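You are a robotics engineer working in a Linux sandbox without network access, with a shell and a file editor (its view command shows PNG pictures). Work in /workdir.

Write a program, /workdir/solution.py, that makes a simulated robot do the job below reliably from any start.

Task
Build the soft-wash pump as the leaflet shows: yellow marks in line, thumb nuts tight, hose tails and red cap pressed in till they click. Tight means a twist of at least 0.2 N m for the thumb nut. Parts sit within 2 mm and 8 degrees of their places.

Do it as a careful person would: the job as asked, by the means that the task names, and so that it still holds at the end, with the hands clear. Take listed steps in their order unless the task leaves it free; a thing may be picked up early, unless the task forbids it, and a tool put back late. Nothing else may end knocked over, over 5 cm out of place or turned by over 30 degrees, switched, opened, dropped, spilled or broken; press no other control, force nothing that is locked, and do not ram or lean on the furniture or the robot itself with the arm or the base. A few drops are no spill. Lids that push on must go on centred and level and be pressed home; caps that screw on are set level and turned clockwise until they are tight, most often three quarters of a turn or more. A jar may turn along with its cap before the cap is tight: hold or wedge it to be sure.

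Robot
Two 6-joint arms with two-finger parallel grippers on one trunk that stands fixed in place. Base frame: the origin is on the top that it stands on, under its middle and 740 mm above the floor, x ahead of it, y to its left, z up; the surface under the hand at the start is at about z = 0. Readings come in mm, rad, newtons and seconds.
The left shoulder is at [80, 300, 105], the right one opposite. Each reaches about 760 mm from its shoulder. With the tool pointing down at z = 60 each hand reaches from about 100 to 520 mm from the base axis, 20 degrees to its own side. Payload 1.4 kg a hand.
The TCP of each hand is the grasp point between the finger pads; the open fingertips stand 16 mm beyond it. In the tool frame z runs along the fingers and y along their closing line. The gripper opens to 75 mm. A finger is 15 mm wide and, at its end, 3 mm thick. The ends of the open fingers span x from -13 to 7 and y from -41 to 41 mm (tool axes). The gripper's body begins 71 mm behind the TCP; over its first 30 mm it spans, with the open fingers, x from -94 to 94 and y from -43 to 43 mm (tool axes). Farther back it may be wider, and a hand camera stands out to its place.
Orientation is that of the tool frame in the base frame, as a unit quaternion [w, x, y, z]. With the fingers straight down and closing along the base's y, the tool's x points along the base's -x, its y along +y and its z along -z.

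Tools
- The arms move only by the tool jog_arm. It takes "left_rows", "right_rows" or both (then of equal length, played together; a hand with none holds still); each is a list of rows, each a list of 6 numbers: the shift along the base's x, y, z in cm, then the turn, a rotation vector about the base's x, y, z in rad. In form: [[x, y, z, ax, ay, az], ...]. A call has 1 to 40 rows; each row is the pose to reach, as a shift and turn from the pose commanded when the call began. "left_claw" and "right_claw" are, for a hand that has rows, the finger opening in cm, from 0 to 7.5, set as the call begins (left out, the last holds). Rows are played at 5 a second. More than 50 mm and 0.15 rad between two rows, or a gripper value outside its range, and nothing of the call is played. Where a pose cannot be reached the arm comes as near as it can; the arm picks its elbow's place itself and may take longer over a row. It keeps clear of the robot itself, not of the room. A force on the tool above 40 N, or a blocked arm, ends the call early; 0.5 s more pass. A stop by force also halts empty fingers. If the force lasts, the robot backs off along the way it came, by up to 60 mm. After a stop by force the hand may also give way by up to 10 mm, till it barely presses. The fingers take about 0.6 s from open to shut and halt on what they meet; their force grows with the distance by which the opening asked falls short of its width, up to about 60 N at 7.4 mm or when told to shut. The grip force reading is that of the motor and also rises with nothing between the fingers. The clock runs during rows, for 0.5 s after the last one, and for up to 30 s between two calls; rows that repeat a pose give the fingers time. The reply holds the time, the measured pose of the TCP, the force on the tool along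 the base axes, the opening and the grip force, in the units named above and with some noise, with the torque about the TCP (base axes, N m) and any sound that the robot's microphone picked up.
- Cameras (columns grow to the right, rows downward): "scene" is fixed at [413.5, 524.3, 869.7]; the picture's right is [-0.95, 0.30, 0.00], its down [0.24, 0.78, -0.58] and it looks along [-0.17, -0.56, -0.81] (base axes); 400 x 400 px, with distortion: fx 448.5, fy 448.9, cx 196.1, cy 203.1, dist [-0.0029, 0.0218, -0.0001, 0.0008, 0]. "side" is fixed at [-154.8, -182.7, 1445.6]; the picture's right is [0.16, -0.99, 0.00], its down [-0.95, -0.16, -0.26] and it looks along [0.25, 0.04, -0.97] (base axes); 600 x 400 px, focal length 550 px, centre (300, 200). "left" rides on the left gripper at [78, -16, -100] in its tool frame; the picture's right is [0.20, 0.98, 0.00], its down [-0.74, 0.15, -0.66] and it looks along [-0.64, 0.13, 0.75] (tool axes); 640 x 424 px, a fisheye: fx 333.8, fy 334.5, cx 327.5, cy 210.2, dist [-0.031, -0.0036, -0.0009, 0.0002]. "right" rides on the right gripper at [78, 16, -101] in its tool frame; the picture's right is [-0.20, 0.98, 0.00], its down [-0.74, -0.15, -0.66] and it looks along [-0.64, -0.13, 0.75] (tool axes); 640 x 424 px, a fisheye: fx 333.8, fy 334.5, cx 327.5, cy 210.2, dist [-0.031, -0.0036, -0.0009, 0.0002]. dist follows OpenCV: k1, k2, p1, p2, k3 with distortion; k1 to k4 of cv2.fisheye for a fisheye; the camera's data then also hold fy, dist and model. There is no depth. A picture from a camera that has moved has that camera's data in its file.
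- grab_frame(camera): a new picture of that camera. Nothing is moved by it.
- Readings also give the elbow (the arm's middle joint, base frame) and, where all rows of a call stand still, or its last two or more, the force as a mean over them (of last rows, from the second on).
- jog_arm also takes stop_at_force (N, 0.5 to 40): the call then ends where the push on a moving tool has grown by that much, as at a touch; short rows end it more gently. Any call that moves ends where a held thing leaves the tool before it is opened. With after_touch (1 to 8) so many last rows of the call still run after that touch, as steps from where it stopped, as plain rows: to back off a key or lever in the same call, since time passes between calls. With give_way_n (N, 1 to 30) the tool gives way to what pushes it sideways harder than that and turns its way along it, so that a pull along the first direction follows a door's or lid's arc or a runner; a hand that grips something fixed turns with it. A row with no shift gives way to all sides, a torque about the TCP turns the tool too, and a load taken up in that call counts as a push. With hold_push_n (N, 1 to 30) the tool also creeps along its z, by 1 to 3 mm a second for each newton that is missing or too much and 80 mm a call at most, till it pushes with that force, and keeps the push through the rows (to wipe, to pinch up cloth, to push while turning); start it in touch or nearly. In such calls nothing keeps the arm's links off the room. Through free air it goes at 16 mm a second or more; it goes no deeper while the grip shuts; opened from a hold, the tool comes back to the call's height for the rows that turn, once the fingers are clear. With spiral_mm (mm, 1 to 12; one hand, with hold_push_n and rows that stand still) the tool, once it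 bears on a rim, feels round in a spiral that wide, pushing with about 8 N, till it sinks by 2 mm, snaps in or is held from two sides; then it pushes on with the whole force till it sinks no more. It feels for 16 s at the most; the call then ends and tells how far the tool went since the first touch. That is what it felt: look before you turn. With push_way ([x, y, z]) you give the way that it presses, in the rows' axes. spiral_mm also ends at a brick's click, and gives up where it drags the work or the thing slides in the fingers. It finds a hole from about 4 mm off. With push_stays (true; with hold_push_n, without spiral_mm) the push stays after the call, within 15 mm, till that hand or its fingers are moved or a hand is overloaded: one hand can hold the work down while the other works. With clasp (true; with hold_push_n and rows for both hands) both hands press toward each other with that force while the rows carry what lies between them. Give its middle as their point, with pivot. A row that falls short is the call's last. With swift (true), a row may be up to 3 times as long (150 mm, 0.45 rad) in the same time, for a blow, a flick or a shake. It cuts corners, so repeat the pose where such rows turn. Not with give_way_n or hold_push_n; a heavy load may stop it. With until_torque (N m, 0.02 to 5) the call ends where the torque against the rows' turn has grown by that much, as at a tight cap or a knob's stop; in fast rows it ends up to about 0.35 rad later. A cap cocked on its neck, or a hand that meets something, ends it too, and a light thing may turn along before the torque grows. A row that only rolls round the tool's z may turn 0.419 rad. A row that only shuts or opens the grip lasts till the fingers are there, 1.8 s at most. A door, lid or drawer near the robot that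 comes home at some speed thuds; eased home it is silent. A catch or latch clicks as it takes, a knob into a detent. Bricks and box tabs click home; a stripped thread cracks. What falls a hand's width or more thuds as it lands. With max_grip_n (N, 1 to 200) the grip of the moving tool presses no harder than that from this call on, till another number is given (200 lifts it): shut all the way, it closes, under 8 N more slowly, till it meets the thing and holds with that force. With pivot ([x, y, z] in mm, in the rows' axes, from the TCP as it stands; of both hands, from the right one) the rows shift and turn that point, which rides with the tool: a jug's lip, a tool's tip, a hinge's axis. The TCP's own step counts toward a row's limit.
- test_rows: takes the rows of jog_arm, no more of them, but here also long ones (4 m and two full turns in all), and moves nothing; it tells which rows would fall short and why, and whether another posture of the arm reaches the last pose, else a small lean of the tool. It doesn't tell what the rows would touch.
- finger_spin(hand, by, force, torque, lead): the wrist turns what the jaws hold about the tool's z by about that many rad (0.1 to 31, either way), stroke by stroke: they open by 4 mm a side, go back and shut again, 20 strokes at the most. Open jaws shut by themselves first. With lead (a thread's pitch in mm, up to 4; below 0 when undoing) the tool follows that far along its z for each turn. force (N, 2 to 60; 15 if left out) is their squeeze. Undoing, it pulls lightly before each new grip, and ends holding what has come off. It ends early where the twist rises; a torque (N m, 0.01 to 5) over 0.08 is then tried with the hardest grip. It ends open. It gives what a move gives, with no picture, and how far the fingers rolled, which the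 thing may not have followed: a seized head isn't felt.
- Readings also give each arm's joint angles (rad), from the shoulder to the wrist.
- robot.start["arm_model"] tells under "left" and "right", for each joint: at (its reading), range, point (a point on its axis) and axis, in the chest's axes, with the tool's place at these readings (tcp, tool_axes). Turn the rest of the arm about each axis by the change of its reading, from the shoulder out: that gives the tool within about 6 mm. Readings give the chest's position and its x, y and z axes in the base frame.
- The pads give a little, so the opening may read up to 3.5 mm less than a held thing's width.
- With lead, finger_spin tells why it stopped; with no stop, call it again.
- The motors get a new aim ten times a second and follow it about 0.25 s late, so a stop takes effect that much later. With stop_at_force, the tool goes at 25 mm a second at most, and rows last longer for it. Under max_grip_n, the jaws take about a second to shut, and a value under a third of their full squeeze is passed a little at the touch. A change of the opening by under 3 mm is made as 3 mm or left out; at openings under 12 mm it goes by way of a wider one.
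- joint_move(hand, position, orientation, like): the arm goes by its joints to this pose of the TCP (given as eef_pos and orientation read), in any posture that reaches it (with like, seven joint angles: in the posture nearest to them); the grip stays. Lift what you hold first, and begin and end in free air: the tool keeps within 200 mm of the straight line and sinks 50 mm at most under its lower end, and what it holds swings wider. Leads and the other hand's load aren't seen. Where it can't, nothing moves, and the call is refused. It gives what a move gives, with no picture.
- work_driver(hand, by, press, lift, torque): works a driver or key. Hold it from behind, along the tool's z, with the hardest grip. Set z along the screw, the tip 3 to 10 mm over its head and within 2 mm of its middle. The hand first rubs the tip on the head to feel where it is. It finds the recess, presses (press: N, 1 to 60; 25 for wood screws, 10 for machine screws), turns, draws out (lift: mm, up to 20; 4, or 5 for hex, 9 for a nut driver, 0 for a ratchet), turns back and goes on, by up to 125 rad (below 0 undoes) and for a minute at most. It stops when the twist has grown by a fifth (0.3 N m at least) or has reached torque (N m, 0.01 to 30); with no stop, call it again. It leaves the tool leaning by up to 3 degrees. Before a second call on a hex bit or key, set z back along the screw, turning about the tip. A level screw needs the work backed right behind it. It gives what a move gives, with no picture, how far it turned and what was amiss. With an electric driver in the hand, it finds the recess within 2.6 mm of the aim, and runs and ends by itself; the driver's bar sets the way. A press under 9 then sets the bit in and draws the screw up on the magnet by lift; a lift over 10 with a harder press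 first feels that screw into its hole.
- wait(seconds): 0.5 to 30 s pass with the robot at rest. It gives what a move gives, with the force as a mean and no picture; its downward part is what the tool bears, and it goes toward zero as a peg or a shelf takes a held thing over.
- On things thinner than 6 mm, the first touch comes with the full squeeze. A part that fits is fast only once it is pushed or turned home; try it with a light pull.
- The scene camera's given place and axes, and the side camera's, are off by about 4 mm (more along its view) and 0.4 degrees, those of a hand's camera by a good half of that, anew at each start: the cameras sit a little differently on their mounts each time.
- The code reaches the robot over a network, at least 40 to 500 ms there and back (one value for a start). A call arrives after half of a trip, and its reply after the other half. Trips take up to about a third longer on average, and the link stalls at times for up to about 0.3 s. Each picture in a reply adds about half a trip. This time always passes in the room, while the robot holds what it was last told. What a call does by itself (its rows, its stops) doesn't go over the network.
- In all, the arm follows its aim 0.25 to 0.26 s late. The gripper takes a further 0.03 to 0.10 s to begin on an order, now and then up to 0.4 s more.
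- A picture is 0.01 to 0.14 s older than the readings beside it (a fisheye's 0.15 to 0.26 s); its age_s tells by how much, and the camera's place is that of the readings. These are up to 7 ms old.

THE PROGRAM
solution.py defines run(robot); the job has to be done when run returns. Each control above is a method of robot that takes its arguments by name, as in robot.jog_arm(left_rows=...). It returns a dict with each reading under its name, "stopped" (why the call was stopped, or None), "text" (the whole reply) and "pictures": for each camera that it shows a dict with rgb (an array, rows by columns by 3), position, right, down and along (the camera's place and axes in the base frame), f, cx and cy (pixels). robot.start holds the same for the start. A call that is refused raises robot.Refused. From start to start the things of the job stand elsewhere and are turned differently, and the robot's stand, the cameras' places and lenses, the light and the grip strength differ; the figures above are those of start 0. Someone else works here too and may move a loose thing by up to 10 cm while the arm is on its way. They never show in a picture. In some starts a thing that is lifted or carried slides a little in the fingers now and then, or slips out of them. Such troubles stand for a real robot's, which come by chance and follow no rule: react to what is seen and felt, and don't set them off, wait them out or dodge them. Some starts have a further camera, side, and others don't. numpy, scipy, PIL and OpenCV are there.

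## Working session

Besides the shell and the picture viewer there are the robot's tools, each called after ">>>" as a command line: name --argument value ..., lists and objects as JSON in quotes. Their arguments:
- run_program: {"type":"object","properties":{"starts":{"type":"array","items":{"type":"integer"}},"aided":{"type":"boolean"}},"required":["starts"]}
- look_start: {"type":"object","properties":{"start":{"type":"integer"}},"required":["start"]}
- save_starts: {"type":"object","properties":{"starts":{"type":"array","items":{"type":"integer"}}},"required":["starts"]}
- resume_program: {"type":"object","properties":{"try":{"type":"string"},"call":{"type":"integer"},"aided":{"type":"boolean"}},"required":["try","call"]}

Start 0 reads:
time_s: 0.0
left_eef_pos: [396.3, 295.4, 117.6]
left_orientation: [-0.011, -0.001, 1.0, -0.004]
left_wrist_force: [0.2, 0.1, -0.2]
left_moment: [0.01, -0.01, 0.02]
left_finger_gap: 75.0
left_gripper_force: 0.0
left_joint angles: [0.009, 0.443, 0.0, 1.316, 1.403, 1.562, 0.01]
left_elbow: [192.9, 299.0, 343.9]
right_eef_pos: [398.8, -295.4, 123.2]
right_orientation: [-0.006, 0.002, 1.0, 0.004]
right_wrist_force: [-0.5, -0.3, -0.7]
right_moment: [-0.01, -0.03, -0.04]
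right_finger_gap: 75.0
right_gripper_force: 0.1
right_joint angles: [0.009, 0.447, 0.0, 1.285, 1.421, 1.562, 0.012]
right_elbow: [193.9, -298.9, 343.1]
chest position: [-0.0, -0.1, 105.0]
chest axes: [[1.0, 0.0, 0.0], [0.0, 1.0, 0.0], [0.0, 0.0, 1.0]]
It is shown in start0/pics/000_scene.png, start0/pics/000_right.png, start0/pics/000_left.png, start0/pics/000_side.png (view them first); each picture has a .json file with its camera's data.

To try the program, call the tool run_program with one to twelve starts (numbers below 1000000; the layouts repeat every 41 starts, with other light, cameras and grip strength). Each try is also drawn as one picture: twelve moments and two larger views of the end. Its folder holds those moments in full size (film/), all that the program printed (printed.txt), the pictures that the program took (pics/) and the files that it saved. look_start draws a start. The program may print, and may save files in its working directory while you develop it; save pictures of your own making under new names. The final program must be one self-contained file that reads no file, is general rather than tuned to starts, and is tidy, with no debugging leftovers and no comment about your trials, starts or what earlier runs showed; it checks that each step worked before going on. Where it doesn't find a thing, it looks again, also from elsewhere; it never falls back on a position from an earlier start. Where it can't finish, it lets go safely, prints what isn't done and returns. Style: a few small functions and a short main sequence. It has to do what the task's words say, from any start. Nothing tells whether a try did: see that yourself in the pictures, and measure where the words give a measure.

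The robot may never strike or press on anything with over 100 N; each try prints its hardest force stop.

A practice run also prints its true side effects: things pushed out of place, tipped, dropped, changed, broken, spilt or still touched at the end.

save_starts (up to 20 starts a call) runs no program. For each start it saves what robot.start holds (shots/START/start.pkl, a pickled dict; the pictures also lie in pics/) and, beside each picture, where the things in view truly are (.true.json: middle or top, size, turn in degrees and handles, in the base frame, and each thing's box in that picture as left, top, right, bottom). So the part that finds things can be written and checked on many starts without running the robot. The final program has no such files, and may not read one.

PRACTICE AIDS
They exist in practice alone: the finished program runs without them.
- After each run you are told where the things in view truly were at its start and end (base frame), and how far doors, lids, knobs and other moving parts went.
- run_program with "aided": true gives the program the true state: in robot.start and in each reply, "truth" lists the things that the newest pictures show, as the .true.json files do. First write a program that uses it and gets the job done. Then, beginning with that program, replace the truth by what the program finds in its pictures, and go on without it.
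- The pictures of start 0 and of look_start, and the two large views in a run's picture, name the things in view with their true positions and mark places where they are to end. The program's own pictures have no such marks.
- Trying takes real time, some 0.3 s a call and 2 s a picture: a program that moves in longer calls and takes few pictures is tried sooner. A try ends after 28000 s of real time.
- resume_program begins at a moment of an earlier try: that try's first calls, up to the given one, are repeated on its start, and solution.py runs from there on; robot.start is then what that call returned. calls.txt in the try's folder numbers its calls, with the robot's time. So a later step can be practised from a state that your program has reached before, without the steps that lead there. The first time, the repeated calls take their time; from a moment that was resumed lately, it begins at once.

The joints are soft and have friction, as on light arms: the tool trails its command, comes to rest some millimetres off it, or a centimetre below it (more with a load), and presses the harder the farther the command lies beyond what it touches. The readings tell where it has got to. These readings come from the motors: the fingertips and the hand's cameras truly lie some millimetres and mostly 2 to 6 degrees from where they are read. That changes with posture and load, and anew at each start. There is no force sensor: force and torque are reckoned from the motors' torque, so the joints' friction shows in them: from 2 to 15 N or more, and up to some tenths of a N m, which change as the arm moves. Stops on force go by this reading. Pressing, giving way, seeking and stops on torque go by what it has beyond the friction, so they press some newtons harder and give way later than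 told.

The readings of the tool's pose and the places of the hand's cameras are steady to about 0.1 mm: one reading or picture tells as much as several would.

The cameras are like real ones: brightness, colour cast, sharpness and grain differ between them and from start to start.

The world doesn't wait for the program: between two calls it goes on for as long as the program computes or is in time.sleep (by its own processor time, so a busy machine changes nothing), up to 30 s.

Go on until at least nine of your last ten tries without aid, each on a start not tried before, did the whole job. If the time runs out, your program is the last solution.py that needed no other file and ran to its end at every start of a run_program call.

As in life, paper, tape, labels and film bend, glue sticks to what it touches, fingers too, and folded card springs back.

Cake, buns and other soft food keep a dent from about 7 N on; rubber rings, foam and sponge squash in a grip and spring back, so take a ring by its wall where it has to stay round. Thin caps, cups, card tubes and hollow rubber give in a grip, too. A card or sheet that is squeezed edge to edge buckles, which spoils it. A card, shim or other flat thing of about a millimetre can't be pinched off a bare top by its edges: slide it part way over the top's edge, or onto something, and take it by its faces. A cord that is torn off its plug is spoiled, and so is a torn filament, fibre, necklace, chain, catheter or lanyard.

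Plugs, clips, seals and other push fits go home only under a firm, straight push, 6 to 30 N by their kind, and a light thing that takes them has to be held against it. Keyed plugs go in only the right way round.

```bash
cd /workdir; ls -laR . | head -50; nproc; free -g; python3 -c "import cv2, numpy, scipy; print(cv2.__version__, numpy.__version__, scipy.__version__)"; cat start0/pics/*.json
```

```text
.:
total 16
drwxr-xr-x  4 agent agent 4096 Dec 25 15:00 .
drwxr-xr-x 22 root  root  4096 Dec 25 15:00 ..
drwxr-xr-x  2 agent agent 4096 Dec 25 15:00 pics
drwxr-xr-x  3 agent agent 4096 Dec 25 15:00 start0

./pics:
total 8
drwxr-xr-x 2 agent agent 4096 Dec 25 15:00 .
drwxr-xr-x 4 agent agent 4096 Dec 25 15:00 ..

./start0:
total 12
drwxr-xr-x 3 agent agent 4096 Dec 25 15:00 .
drwxr-xr-x 4 agent agent 4096 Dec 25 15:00 ..
drwxr-xr-x 2 agent agent 4096 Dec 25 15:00 pics

./start0/pics:
total 1320
drwxr-xr-x 2 agent agent   4096 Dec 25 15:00 .
drwxr-xr-x 3 agent agent   4096 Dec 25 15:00 ..
-rw-r--r-- 1 agent agent    273 Jan  1  1970 000_left.json
-rw-r--r-- 1 agent agent 381451 Jan  1  1970 000_left.png
-rw-r--r-- 1 agent agent    274 Jan  1  1970 000_right.json
-rw-r--r-- 1 agent agent 309305 Jan  1  1970 000_right.png
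-rw-r--r-- 1 agent agent    273 Jan  1  1970 000_scene.json
-rw-r--r-- 1 agent agent 249590 Jan  1  1970 000_scene.png
-rw-r--r-- 1 agent agent    195 Jan  1  1970 000_side.json
-rw-r--r-- 1 agent agent 380026 Jan  1  1970 000_side.png
2
               total        used        free      shared  buff/cache   available
Mem:               3           0           3           0           0           3
Swap:              0           0           0
4.12.0 2.3.5 1.16.1
{"position": [320.5, 280.1, 220.8], "right": [-0.2049, 0.9788, -0.0035], "down": [0.7505, 0.1594, 0.6413], "along": [0.6283, 0.1288, -0.7672], "f": 333.8, "cx": 327.5, "cy": 210.2, "fy": 334.5, "dist": [-0.031, -0.0036, -0.0009, 0.0002], "model": "fisheye", "age_s": 0.192}{"position": [322.2, -280.7, 223.9], "right": [0.2069, 0.9784, 0.0067], "down": [0.7453, -0.1619, 0.6467], "along": [0.6338, -0.1288, -0.7627], "f": 333.8, "cx": 327.5, "cy": 210.2, "fy": 334.5, "dist": [-0.031, -0.0036, -0.0009, 0.0002], "model": "fisheye", "age_s": 0.232}{"position": [413.5, 524.3, 869.7], "right": [-0.9546, 0.298, 0.0], "down": [0.2424, 0.7764, -0.5818], "along": [-0.1734, -0.5554, -0.8133], "f": 448.5, "cx": 196.1, "cy": 203.1, "fy": 448.9, "dist": [-0.0029, 0.0218, -0.0001, 0.0008, 0], "model": "radial", "age_s": 0.034}{"position": [-154.8, -182.7, 1445.6], "right": [0.161, -0.987, 0.0], "down": [-0.9538, -0.1556, -0.257], "along": [0.2536, 0.0414, -0.9664], "f": 549.5, "cx": 300.0, "cy": 200.0, "age_s": 0.035}
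```

View /workdir/start0/pics/000_scene.png

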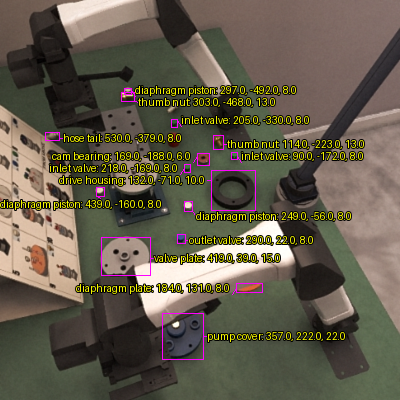

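View /workdir/start0/pics/000_right.png

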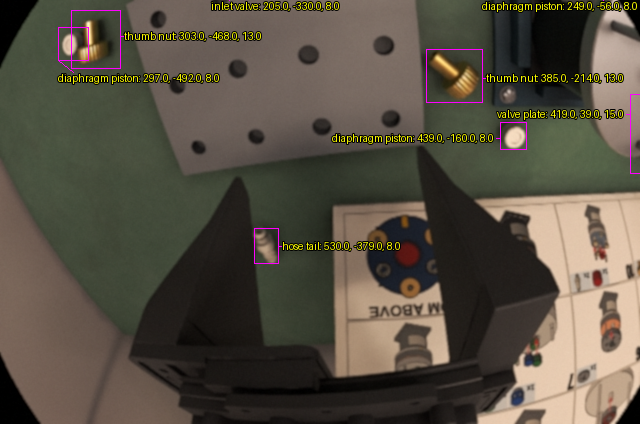

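View /workdir/start0/pics/000_left.png

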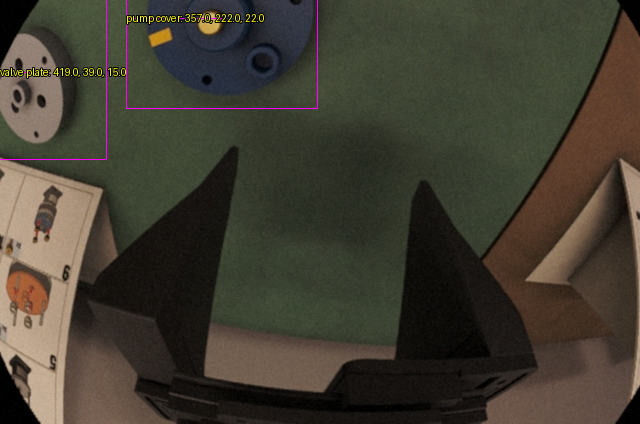

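View /workdir/start0/pics/000_side.png

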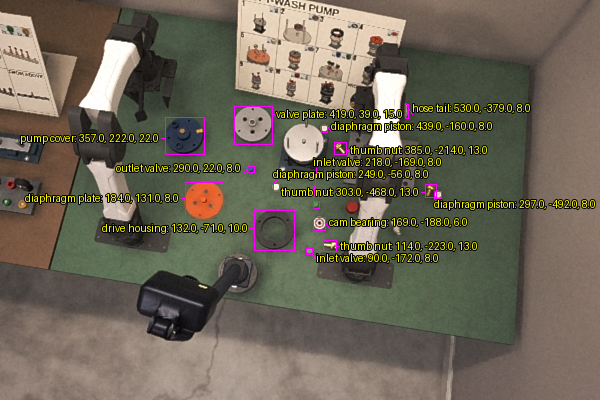

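>>> save_starts --starts '[0,1,2,3,4,5,6,7,8,9,10,11,12,13,14,15,16,17,18,19]'

```text
shots/0: start.pkl, pics/000_scene.true.json, pics/000_right.true.json, pics/000_left.true.json, pics/000_side.true.json
shots/1: start.pkl, pics/000_scene.true.json, pics/000_right.true.json, pics/000_left.true.json, pics/000_side.true.json
shots/2: start.pkl, pics/000_scene.true.json, pics/000_right.true.json, pics/000_left.true.json, pics/000_side.true.json
shots/3: start.pkl, pics/000_scene.true.json, pics/000_right.true.json, pics/000_left.true.json, pics/000_side.true.json
shots/4: start.pkl, pics/000_scene.true.json, pics/000_right.true.json, pics/000_left.true.json, pics/000_side.true.json
shots/5: start.pkl, pics/000_scene.true.json, pics/000_right.true.json, pics/000_left.true.json, pics/000_side.true.json
shots/6: start.pkl, pics/000_scene.true.json, pics/000_right.true.json, pics/000_left.true.json, pics/000_side.true.json
shots/7: start.pkl, pics/000_scene.true.json, pics/000_right.true.json, pics/000_left.true.json, pics/000_side.true.json
shots/8: start.pkl, pics/000_scene.true.json, pics/000_right.true.json, pics/000_left.true.json, pics/000_side.true.json
shots/9: start.pkl, pics/000_scene.true.json, pics/000_right.true.json, pics/000_left.true.json, pics/000_side.true.json
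shots/10: start.pkl, pics/000_scene.true.json, pics/000_right.true.json, pics/000_left.true.json, pics/000_side.true.json
shots/11: start.pkl, pics/000_scene.true.json, pics/000_right.true.json, pics/000_left.true.json, pics/000_side.true.json
shots/12: start.pkl, pics/000_scene.true.json, pics/000_right.true.json, pics/000_left.true.json, pics/000_side.true.json
shots/13: start.pkl, pics/000_scene.true.json, pics/000_right.true.json, pics/000_left.true.json, pics/000_side.true.json
shots/14: start.pkl, pics/000_scene.true.json, pics/000_right.true.json, pics/000_left.true.json, pics/000_side.true.json
shots/15: start.pkl, pics/000_scene.true.json, pics/000_right.true.json, pics/000_left.true.json, pics/000_side.true.json
shots/16: start.pkl, pics/000_scene.true.json, pics/000_right.true.json, pics/000_left.true.json, pics/000_side.true.json
shots/17: start.pkl, pics/000_scene.true.json, pics/000_right.true.json, pics/000_left.true.json, pics/000_side.true.json
shots/18: start.pkl, pics/000_scene.true.json, pics/000_right.true.json, pics/000_left.true.json, pics/000_side.true.json
shots/19: start.pkl, pics/000_scene.true.json, pics/000_right.true.json, pics/000_left.true.json, pics/000_side.true.json
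```

```bash
cd /workdir; ls -R shots/0; cat shots/0/pics/000_side.true.json; echo; python3 -c "
import pickle
s=pickle.load(open('shots/0/start.pkl','rb'))
for k,v in s.items():
    if k=='pictures':
        for c,p in v.items(): print(c,{a:(b if a!='rgb' else b.shape) for a,b in p.items()})
    else: print(k,repr(v))
"
```

```text
shots/0:
pics
start.pkl

shots/0/pics:
000_left.json
000_left.png
000_left.true.json
000_right.json
000_right.png
000_right.true.json
000_scene.json
000_scene.png
000_scene.true.json
000_side.json
000_side.png
000_side.true.json
{"time_s": 0.0, "things": [{"name": "cam bearing", "centre": [169.0, -188.0, 6.0], "size": [32.0, 32.0, 12.0], "yaw": 81.0, "tilt": 0, "foot_top_z": [0.0, 12.0], "box": [313, 217, 325, 230]}, {"name": "drive housing", "centre": [132.0, -71.0, 10.0], "size": [102.0, 104.0, 20.0], "yaw": -18.0, "tilt": 0, "foot_top_z": [0.0, 20.0], "box": [254, 210, 294, 250]}, {"name": "diaphragm plate", "centre": [184.0, 131.0, 8.0], "size": [102.0, 104.0, 16.0], "yaw": -32.0, "tilt": 0, "foot_top_z": [0.0, 16.0], "box": [185, 182, 223, 219]}, {"name": "diaphragm piston", "centre": [439.0, -160.0, 8.0], "size": [18.0, 18.0, 16.0], "yaw": -177.0, "tilt": 0, "foot_top_z": [0.0, 16.0], "box": [321, 125, 327, 132]}, {"name": "inlet valve", "centre": [90.0, -172.0, 8.0], "size": [16.0, 16.0, 16.0], "yaw": -23.0, "tilt": 0, "foot_top_z": [0.0, 16.0], "box": [306, 248, 312, 254]}, {"name": "diaphragm piston", "centre": [249.0, -56.0, 8.0], "size": [18.0, 18.0, 16.0], "yaw": -21.0, "tilt": 0, "foot_top_z": [0.0, 16.0], "box": [273, 183, 279, 191]}, {"name": "inlet valve", "centre": [205.0, -330.0, 8.0], "size": [16.0, 16.0, 16.0], "yaw": 149.0, "tilt": 0, "foot_top_z": [0.0, 16.0]}, {"name": "diaphragm piston", "centre": [297.0, -492.0, 8.0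], "size": [18.0, 18.0, 16.0], "yaw": 52.0, "tilt": 0, "foot_top_z": [0.0, 16.0], "box": [434, 191, 441, 198]}, {"name": "inlet valve", "centre": [218.0, -169.0, 8.0], "size": [16.0, 16.0, 16.0], "yaw": 17.0, "tilt": 0, "foot_top_z": [0.0, 16.0], "box": [313, 201, 319, 208]}, {"name": "valve plate", "centre": [419.0, 39.0, 15.0], "size": [102.0, 104.0, 30.0], "yaw": -80.0, "tilt": 0, "foot_top_z": [0.0, 30.0], "box": [234, 106, 272, 144]}, {"name": "outlet valve", "centre": [290.0, 22.0, 8.0], "size": [16.0, 16.0, 16.0], "yaw": 2.0, "tilt": 0, "foot_top_z": [0.0, 16.0], "box": [247, 166, 254, 172]}, {"name": "pump cover", "centre": [357.0, 222.0, 22.0], "size": [102.0, 104.0, 44.0], "yaw": 23.0, "tilt": 0, "foot_top_z": [0.0, 44.0], "box": [165, 117, 204, 154]}, {"name": "thumb nut", "centre": [385.0, -214.0, 13.0], "size": [26.0, 26.0, 32.0], "yaw": -133.0, "tilt": 90, "foot_top_z": [0.0, 26.0], "box": [334, 142, 346, 154]}, {"name": "thumb nut", "centre": [114.0, -223.0, 13.0], "size": [26.0, 26.0, 32.0], "yaw": 93.0, "tilt": 90, "foot_top_z": [0.0, 26.0], "box": [323, 240, 336, 251]}, {"name": "thumb nut", "centre": [303.0, -468.0, 13.0], "size": [26.0, 26.0, 32.0], "yaw": -104.0, "tilt": 90, "foot_top_z": [-5.0, 31.0], "box": [425, 184, 436, 197]}, {"name": "hose tail", "centre": [530.0, -379.0, 8.0], "size": [17.0, 17.0, 42.0], "yaw": 0.0, "tilt": 98, "foot_top_z": [-3.0, 20.0], "box": [405, 104, 408, 118]}]}
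stopped None
text 'time_s: 0.0\nleft_eef_pos: [396.3, 295.4, 117.6]\nleft_orientation: [-0.011, -0.001, 1.0, -0.004]\nleft_wrist_force: [0.2, 0.1, -0.2]\nleft_moment: [0.01, -0.01, 0.02]\nleft_finger_gap: 75.0\nleft_gripper_force: 0.0\nleft_joint angles: [0.009, 0.443, 0.0, 1.316, 1.403, 1.562, 0.01]\nleft_elbow: [192.9, 299.0, 343.9]\nright_eef_pos: [398.8, -295.4, 123.2]\nright_orientation: [-0.006, 0.002, 1.0, 0.004]\nright_wrist_force: [-0.5, -0.3, -0.7]\nright_moment: [-0.01, -0.03, -0.04]\nright_finger_gap: 75.0\nright_gripper_force: 0.1\nright_joint angles: [0.009, 0.447, 0.0, 1.285, 1.421, 1.562, 0.012]\nright_elbow: [193.9, -298.9, 343.1]\nchest position: [-0.0, -0.1, 105.0]\nchest axes: [[1.0, 0.0, 0.0], [0.0, 1.0, 0.0], [0.0, 0.0, 1.0]]'
time_s 0.0
left_eef_pos [396.3, 295.4, 117.6]
left_orientation [-0.011, -0.001, 1.0, -0.004]
left_wrist_force [0.2, 0.1, -0.2]
left_moment [0.01, -0.01, 0.02]
left_finger_gap 75.0
left_gripper_force 0.0
left_joint angles [0.009, 0.443, 0.0, 1.316, 1.403, 1.562, 0.01]
left_elbow [192.9, 299.0, 343.9]
right_eef_pos [398.8, -295.4, 123.2]
right_orientation [-0.006, 0.002, 1.0, 0.004]
right_wrist_force [-0.5, -0.3, -0.7]
right_moment [-0.01, -0.03, -0.04]
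right_finger_gap 75.0
right_gripper_force 0.1
right_joint angles [0.009, 0.447, 0.0, 1.285, 1.421, 1.562, 0.012]
right_elbow [193.9, -298.9, 343.1]
chest position [-0.0, -0.1, 105.0]
chest axes [[1.0, 0.0, 0.0], [0.0, 1.0, 0.0], [0.0, 0.0, 1.0]]
scene {'position': array([413.5, 524.3, 869.7]), 'right': array([-0.9546,  0.298 ,  0.    ]), 'down': array([ 0.2424,  0.7764, -0.5818]), 'along': array([-0.1734, -0.5554, -0.8133]), 'f': 448.5, 'cx': 196.1, 'cy': 203.1, 'fy': 448.9, 'dist': array([-0.0029,  0.0218, -0.0001,  0.0008,  0.    ]), 'model': 'radial', 'age_s': 0.034, 'rgb': (400, 400, 3)}
right {'position': array([ 322.2, -280.7,  223.9]), 'right': array([0.2069, 0.9784, 0.0067]), 'down': array([ 0.7453, -0.1619,  0.6467]), 'along': array([ 0.6338, -0.1288, -0.7627]), 'f': 333.8, 'cx': 327.5, 'cy': 210.2, 'fy': 334.5, 'dist': array([-0.031 , -0.0036, -0.0009,  0.0002]), 'model': 'fisheye', 'age_s': 0.232, 'rgb': (424, 640, 3)}
left {'position': array([320.5, 280.1, 220.8]), 'right': array([-0.2049,  0.9788, -0.0035]), 'down': array([0.7505, 0.1594, 0.6413]), 'along': array([ 0.6283,  0.1288, -0.7672]), 'f': 333.8, 'cx': 327.5, 'cy': 210.2, 'fy': 334.5, 'dist': array([-0.031 , -0.0036, -0.0009,  0.0002]), 'model': 'fisheye', 'age_s': 0.192, 'rgb': (424, 640, 3)}
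side {'position': array([-154.8, -182.7, 1445.6]), 'right': array([ 0.161, -0.987,  0.   ]), 'down': array([-0.9538, -0.1556, -0.257 ]), 'along': array([ 0.2536,  0.0414, -0.9664]), 'f': 549.5, 'cx': 300.0, 'cy': 200.0, 'age_s': 0.035, 'rgb': (400, 600, 3)}
arm_model {'left': {'at': [0.0082, 0.44279, 0.0, 1.31545, 1.40324, 1.5619, 0.01047], 'range': [[-2.58309, 3.01942], [-1.53589, 2.05949], [0.0, 0.0], [0.03491, 3.05433], [-1.53589, 1.53589], [0.03491, 3.10669], [-2.05949, 2.05949]], 'point': [[60.0, 300.0, -40.9], [80.0, 299.8, 0.0], [80.0, 299.8, 0.0], [193.1, 298.9, 238.6], [445.0, 296.8, 251.9], [483.0, 296.5, 177.1], [442.8, 296.5, 142.6]], 'axis': [[0.0, 0.0, -1.0], [0.0082, 1.0, 0.0], [0.0, 0.0, 0.0], [0.0082, 1.0, 0.0], [0.0082, 1.0, 0.0], [0.9998, -0.0082, -0.02], [0.0201, 0.0087, 0.9998]], 'slides': [False, False, False, False, False, False, False], 'tcp': [396.2, 295.3, 12.5], 'tool_axes': [[-0.9998, -0.0022, 0.0201], [-0.0024, 1.0, -0.0087], [-0.0201, -0.0087, -0.9998]]}, 'right': {'at': [0.0082, 0.4475, 0.0, 1.28474, 1.42157, 1.56277, 0.01204], 'range': [[-2.58309, 3.01942], [-1.53589, 2.05949], [0.0, 0.0], [0.03491, 3.05433], [-1.53589, 1.53589], [0.03491, 3.10669], [-2.05949, 2.05949]], 'point': [[60.0, -300.0, -40.9], [80.0, -299.8, 0.0], [80.0, -299.8, 0.0], [194.2, -298.9, 238.0], [445.7, -296.8, 257.9], [484.3, -296.5, 183.4], [444.4, -296.5, 148.6]], 'axis': [[0.0, 0.0, 1.0], [-0.0083, 1.0, 0.0], [0.0, 0.0, 0.0], [-0.0083, 1.0, 0.0], [-0.0083, 1.0, 0.0], [-0.9999, -0.0083, 0.0121], [-0.0122, 0.008, -0.9999]], 'slides': [False, False, False, False, False, False, False], 'tcp': [398.8, -295.3, 18.1], 'tool_axes': [[-0.9999, 0.0038, 0.0122], [0.0039, 1.0, 0.0079], [-0.0122, 0.008, -0.9999]]}}
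```

>>> save_starts --starts '[20,21,22,23,24,25,26,27,28,29,30,31,32,33,34,35,36,37,38,39]'

```text
shots/20: start.pkl, pics/000_scene.true.json, pics/000_right.true.json, pics/000_left.true.json, pics/000_side.true.json
shots/21: start.pkl, pics/000_scene.true.json, pics/000_right.true.json, pics/000_left.true.json, pics/000_side.true.json
shots/22: start.pkl, pics/000_scene.true.json, pics/000_right.true.json, pics/000_left.true.json, pics/000_side.true.json
shots/23: start.pkl, pics/000_scene.true.json, pics/000_right.true.json, pics/000_left.true.json, pics/000_side.true.json
shots/24: start.pkl, pics/000_scene.true.json, pics/000_right.true.json, pics/000_left.true.json, pics/000_side.true.json
shots/25: start.pkl, pics/000_scene.true.json, pics/000_right.true.json, pics/000_left.true.json, pics/000_side.true.json
shots/26: start.pkl, pics/000_scene.true.json, pics/000_right.true.json, pics/000_left.true.json, pics/000_side.true.json
shots/27: start.pkl, pics/000_scene.true.json, pics/000_right.true.json, pics/000_left.true.json, pics/000_side.true.json
shots/28: start.pkl, pics/000_scene.true.json, pics/000_right.true.json, pics/000_left.true.json, pics/000_side.true.json
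shots/29: start.pkl, pics/000_scene.true.json, pics/000_right.true.json, pics/000_left.true.json, pics/000_side.true.json
shots/30: start.pkl, pics/000_scene.true.json, pics/000_right.true.json, pics/000_left.true.json, pics/000_side.true.json
shots/31: start.pkl, pics/000_scene.true.json, pics/000_right.true.json, pics/000_left.true.json, pics/000_side.true.json
shots/32: start.pkl, pics/000_scene.true.json, pics/000_right.true.json, pics/000_left.true.json, pics/000_side.true.json
shots/33: start.pkl, pics/000_scene.true.json, pics/000_right.true.json, pics/000_left.true.json, pics/000_side.true.json
shots/34: start.pkl, pics/000_scene.true.json, pics/000_right.true.json, pics/000_left.true.json, pics/000_side.true.json
shots/35: start.pkl, pics/000_scene.true.json, pics/000_right.true.json, pics/000_left.true.json, pics/000_side.true.json
shots/36: start.pkl, pics/000_scene.true.json, pics/000_right.true.json, pics/000_left.true.json, pics/000_side.true.json
shots/37: start.pkl, pics/000_scene.true.json, pics/000_right.true.json, pics/000_left.true.json, pics/000_side.true.json
shots/38: start.pkl, pics/000_scene.true.json, pics/000_right.true.json, pics/000_left.true.json, pics/000_side.true.json
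shots/39: start.pkl, pics/000_scene.true.json, pics/000_right.true.json, pics/000_left.true.json, pics/000_side.true.json
```

```bash
cd /workdir; mkdir -p v; python3 -c "
import cv2, numpy as np, glob, os
im=cv2.imread('shots/0/pics/000_side.png'); cv2.imwrite('v/a.png',cv2.resize(im[0:300,150:480],None,fx=4,fy=4,interpolation=cv2.INTER_CUBIC))
ims=[cv2.imread(f'shots/{i}/pics/000_scene.png') for i in range(12)]
cv2.imwrite('v/b.png',np.vstack([np.hstack(ims[i*4:i*4+4]) for i in range(3)]))
for i in range(40): print(i, os.listdir(f'shots/{i}/pics').__len__(), end='; ')
"
```

```text
0 12; 1 12; 2 12; 3 12; 4 12; 5 12; 6 12; 7 12; 8 12; 9 12; 10 12; 11 12; 12 12; 13 12; 14 12; 15 12; 16 12; 17 12; 18 12; 19 12; 20 12; 21 12; 22 12; 23 12; 24 12; 25 12; 26 12; 27 12; 28 12; 29 12; 30 12; 31 12; 32 12; 33 12; 34 12; 35 12; 36 12; 37 12; 38 12; 39 12; 
```

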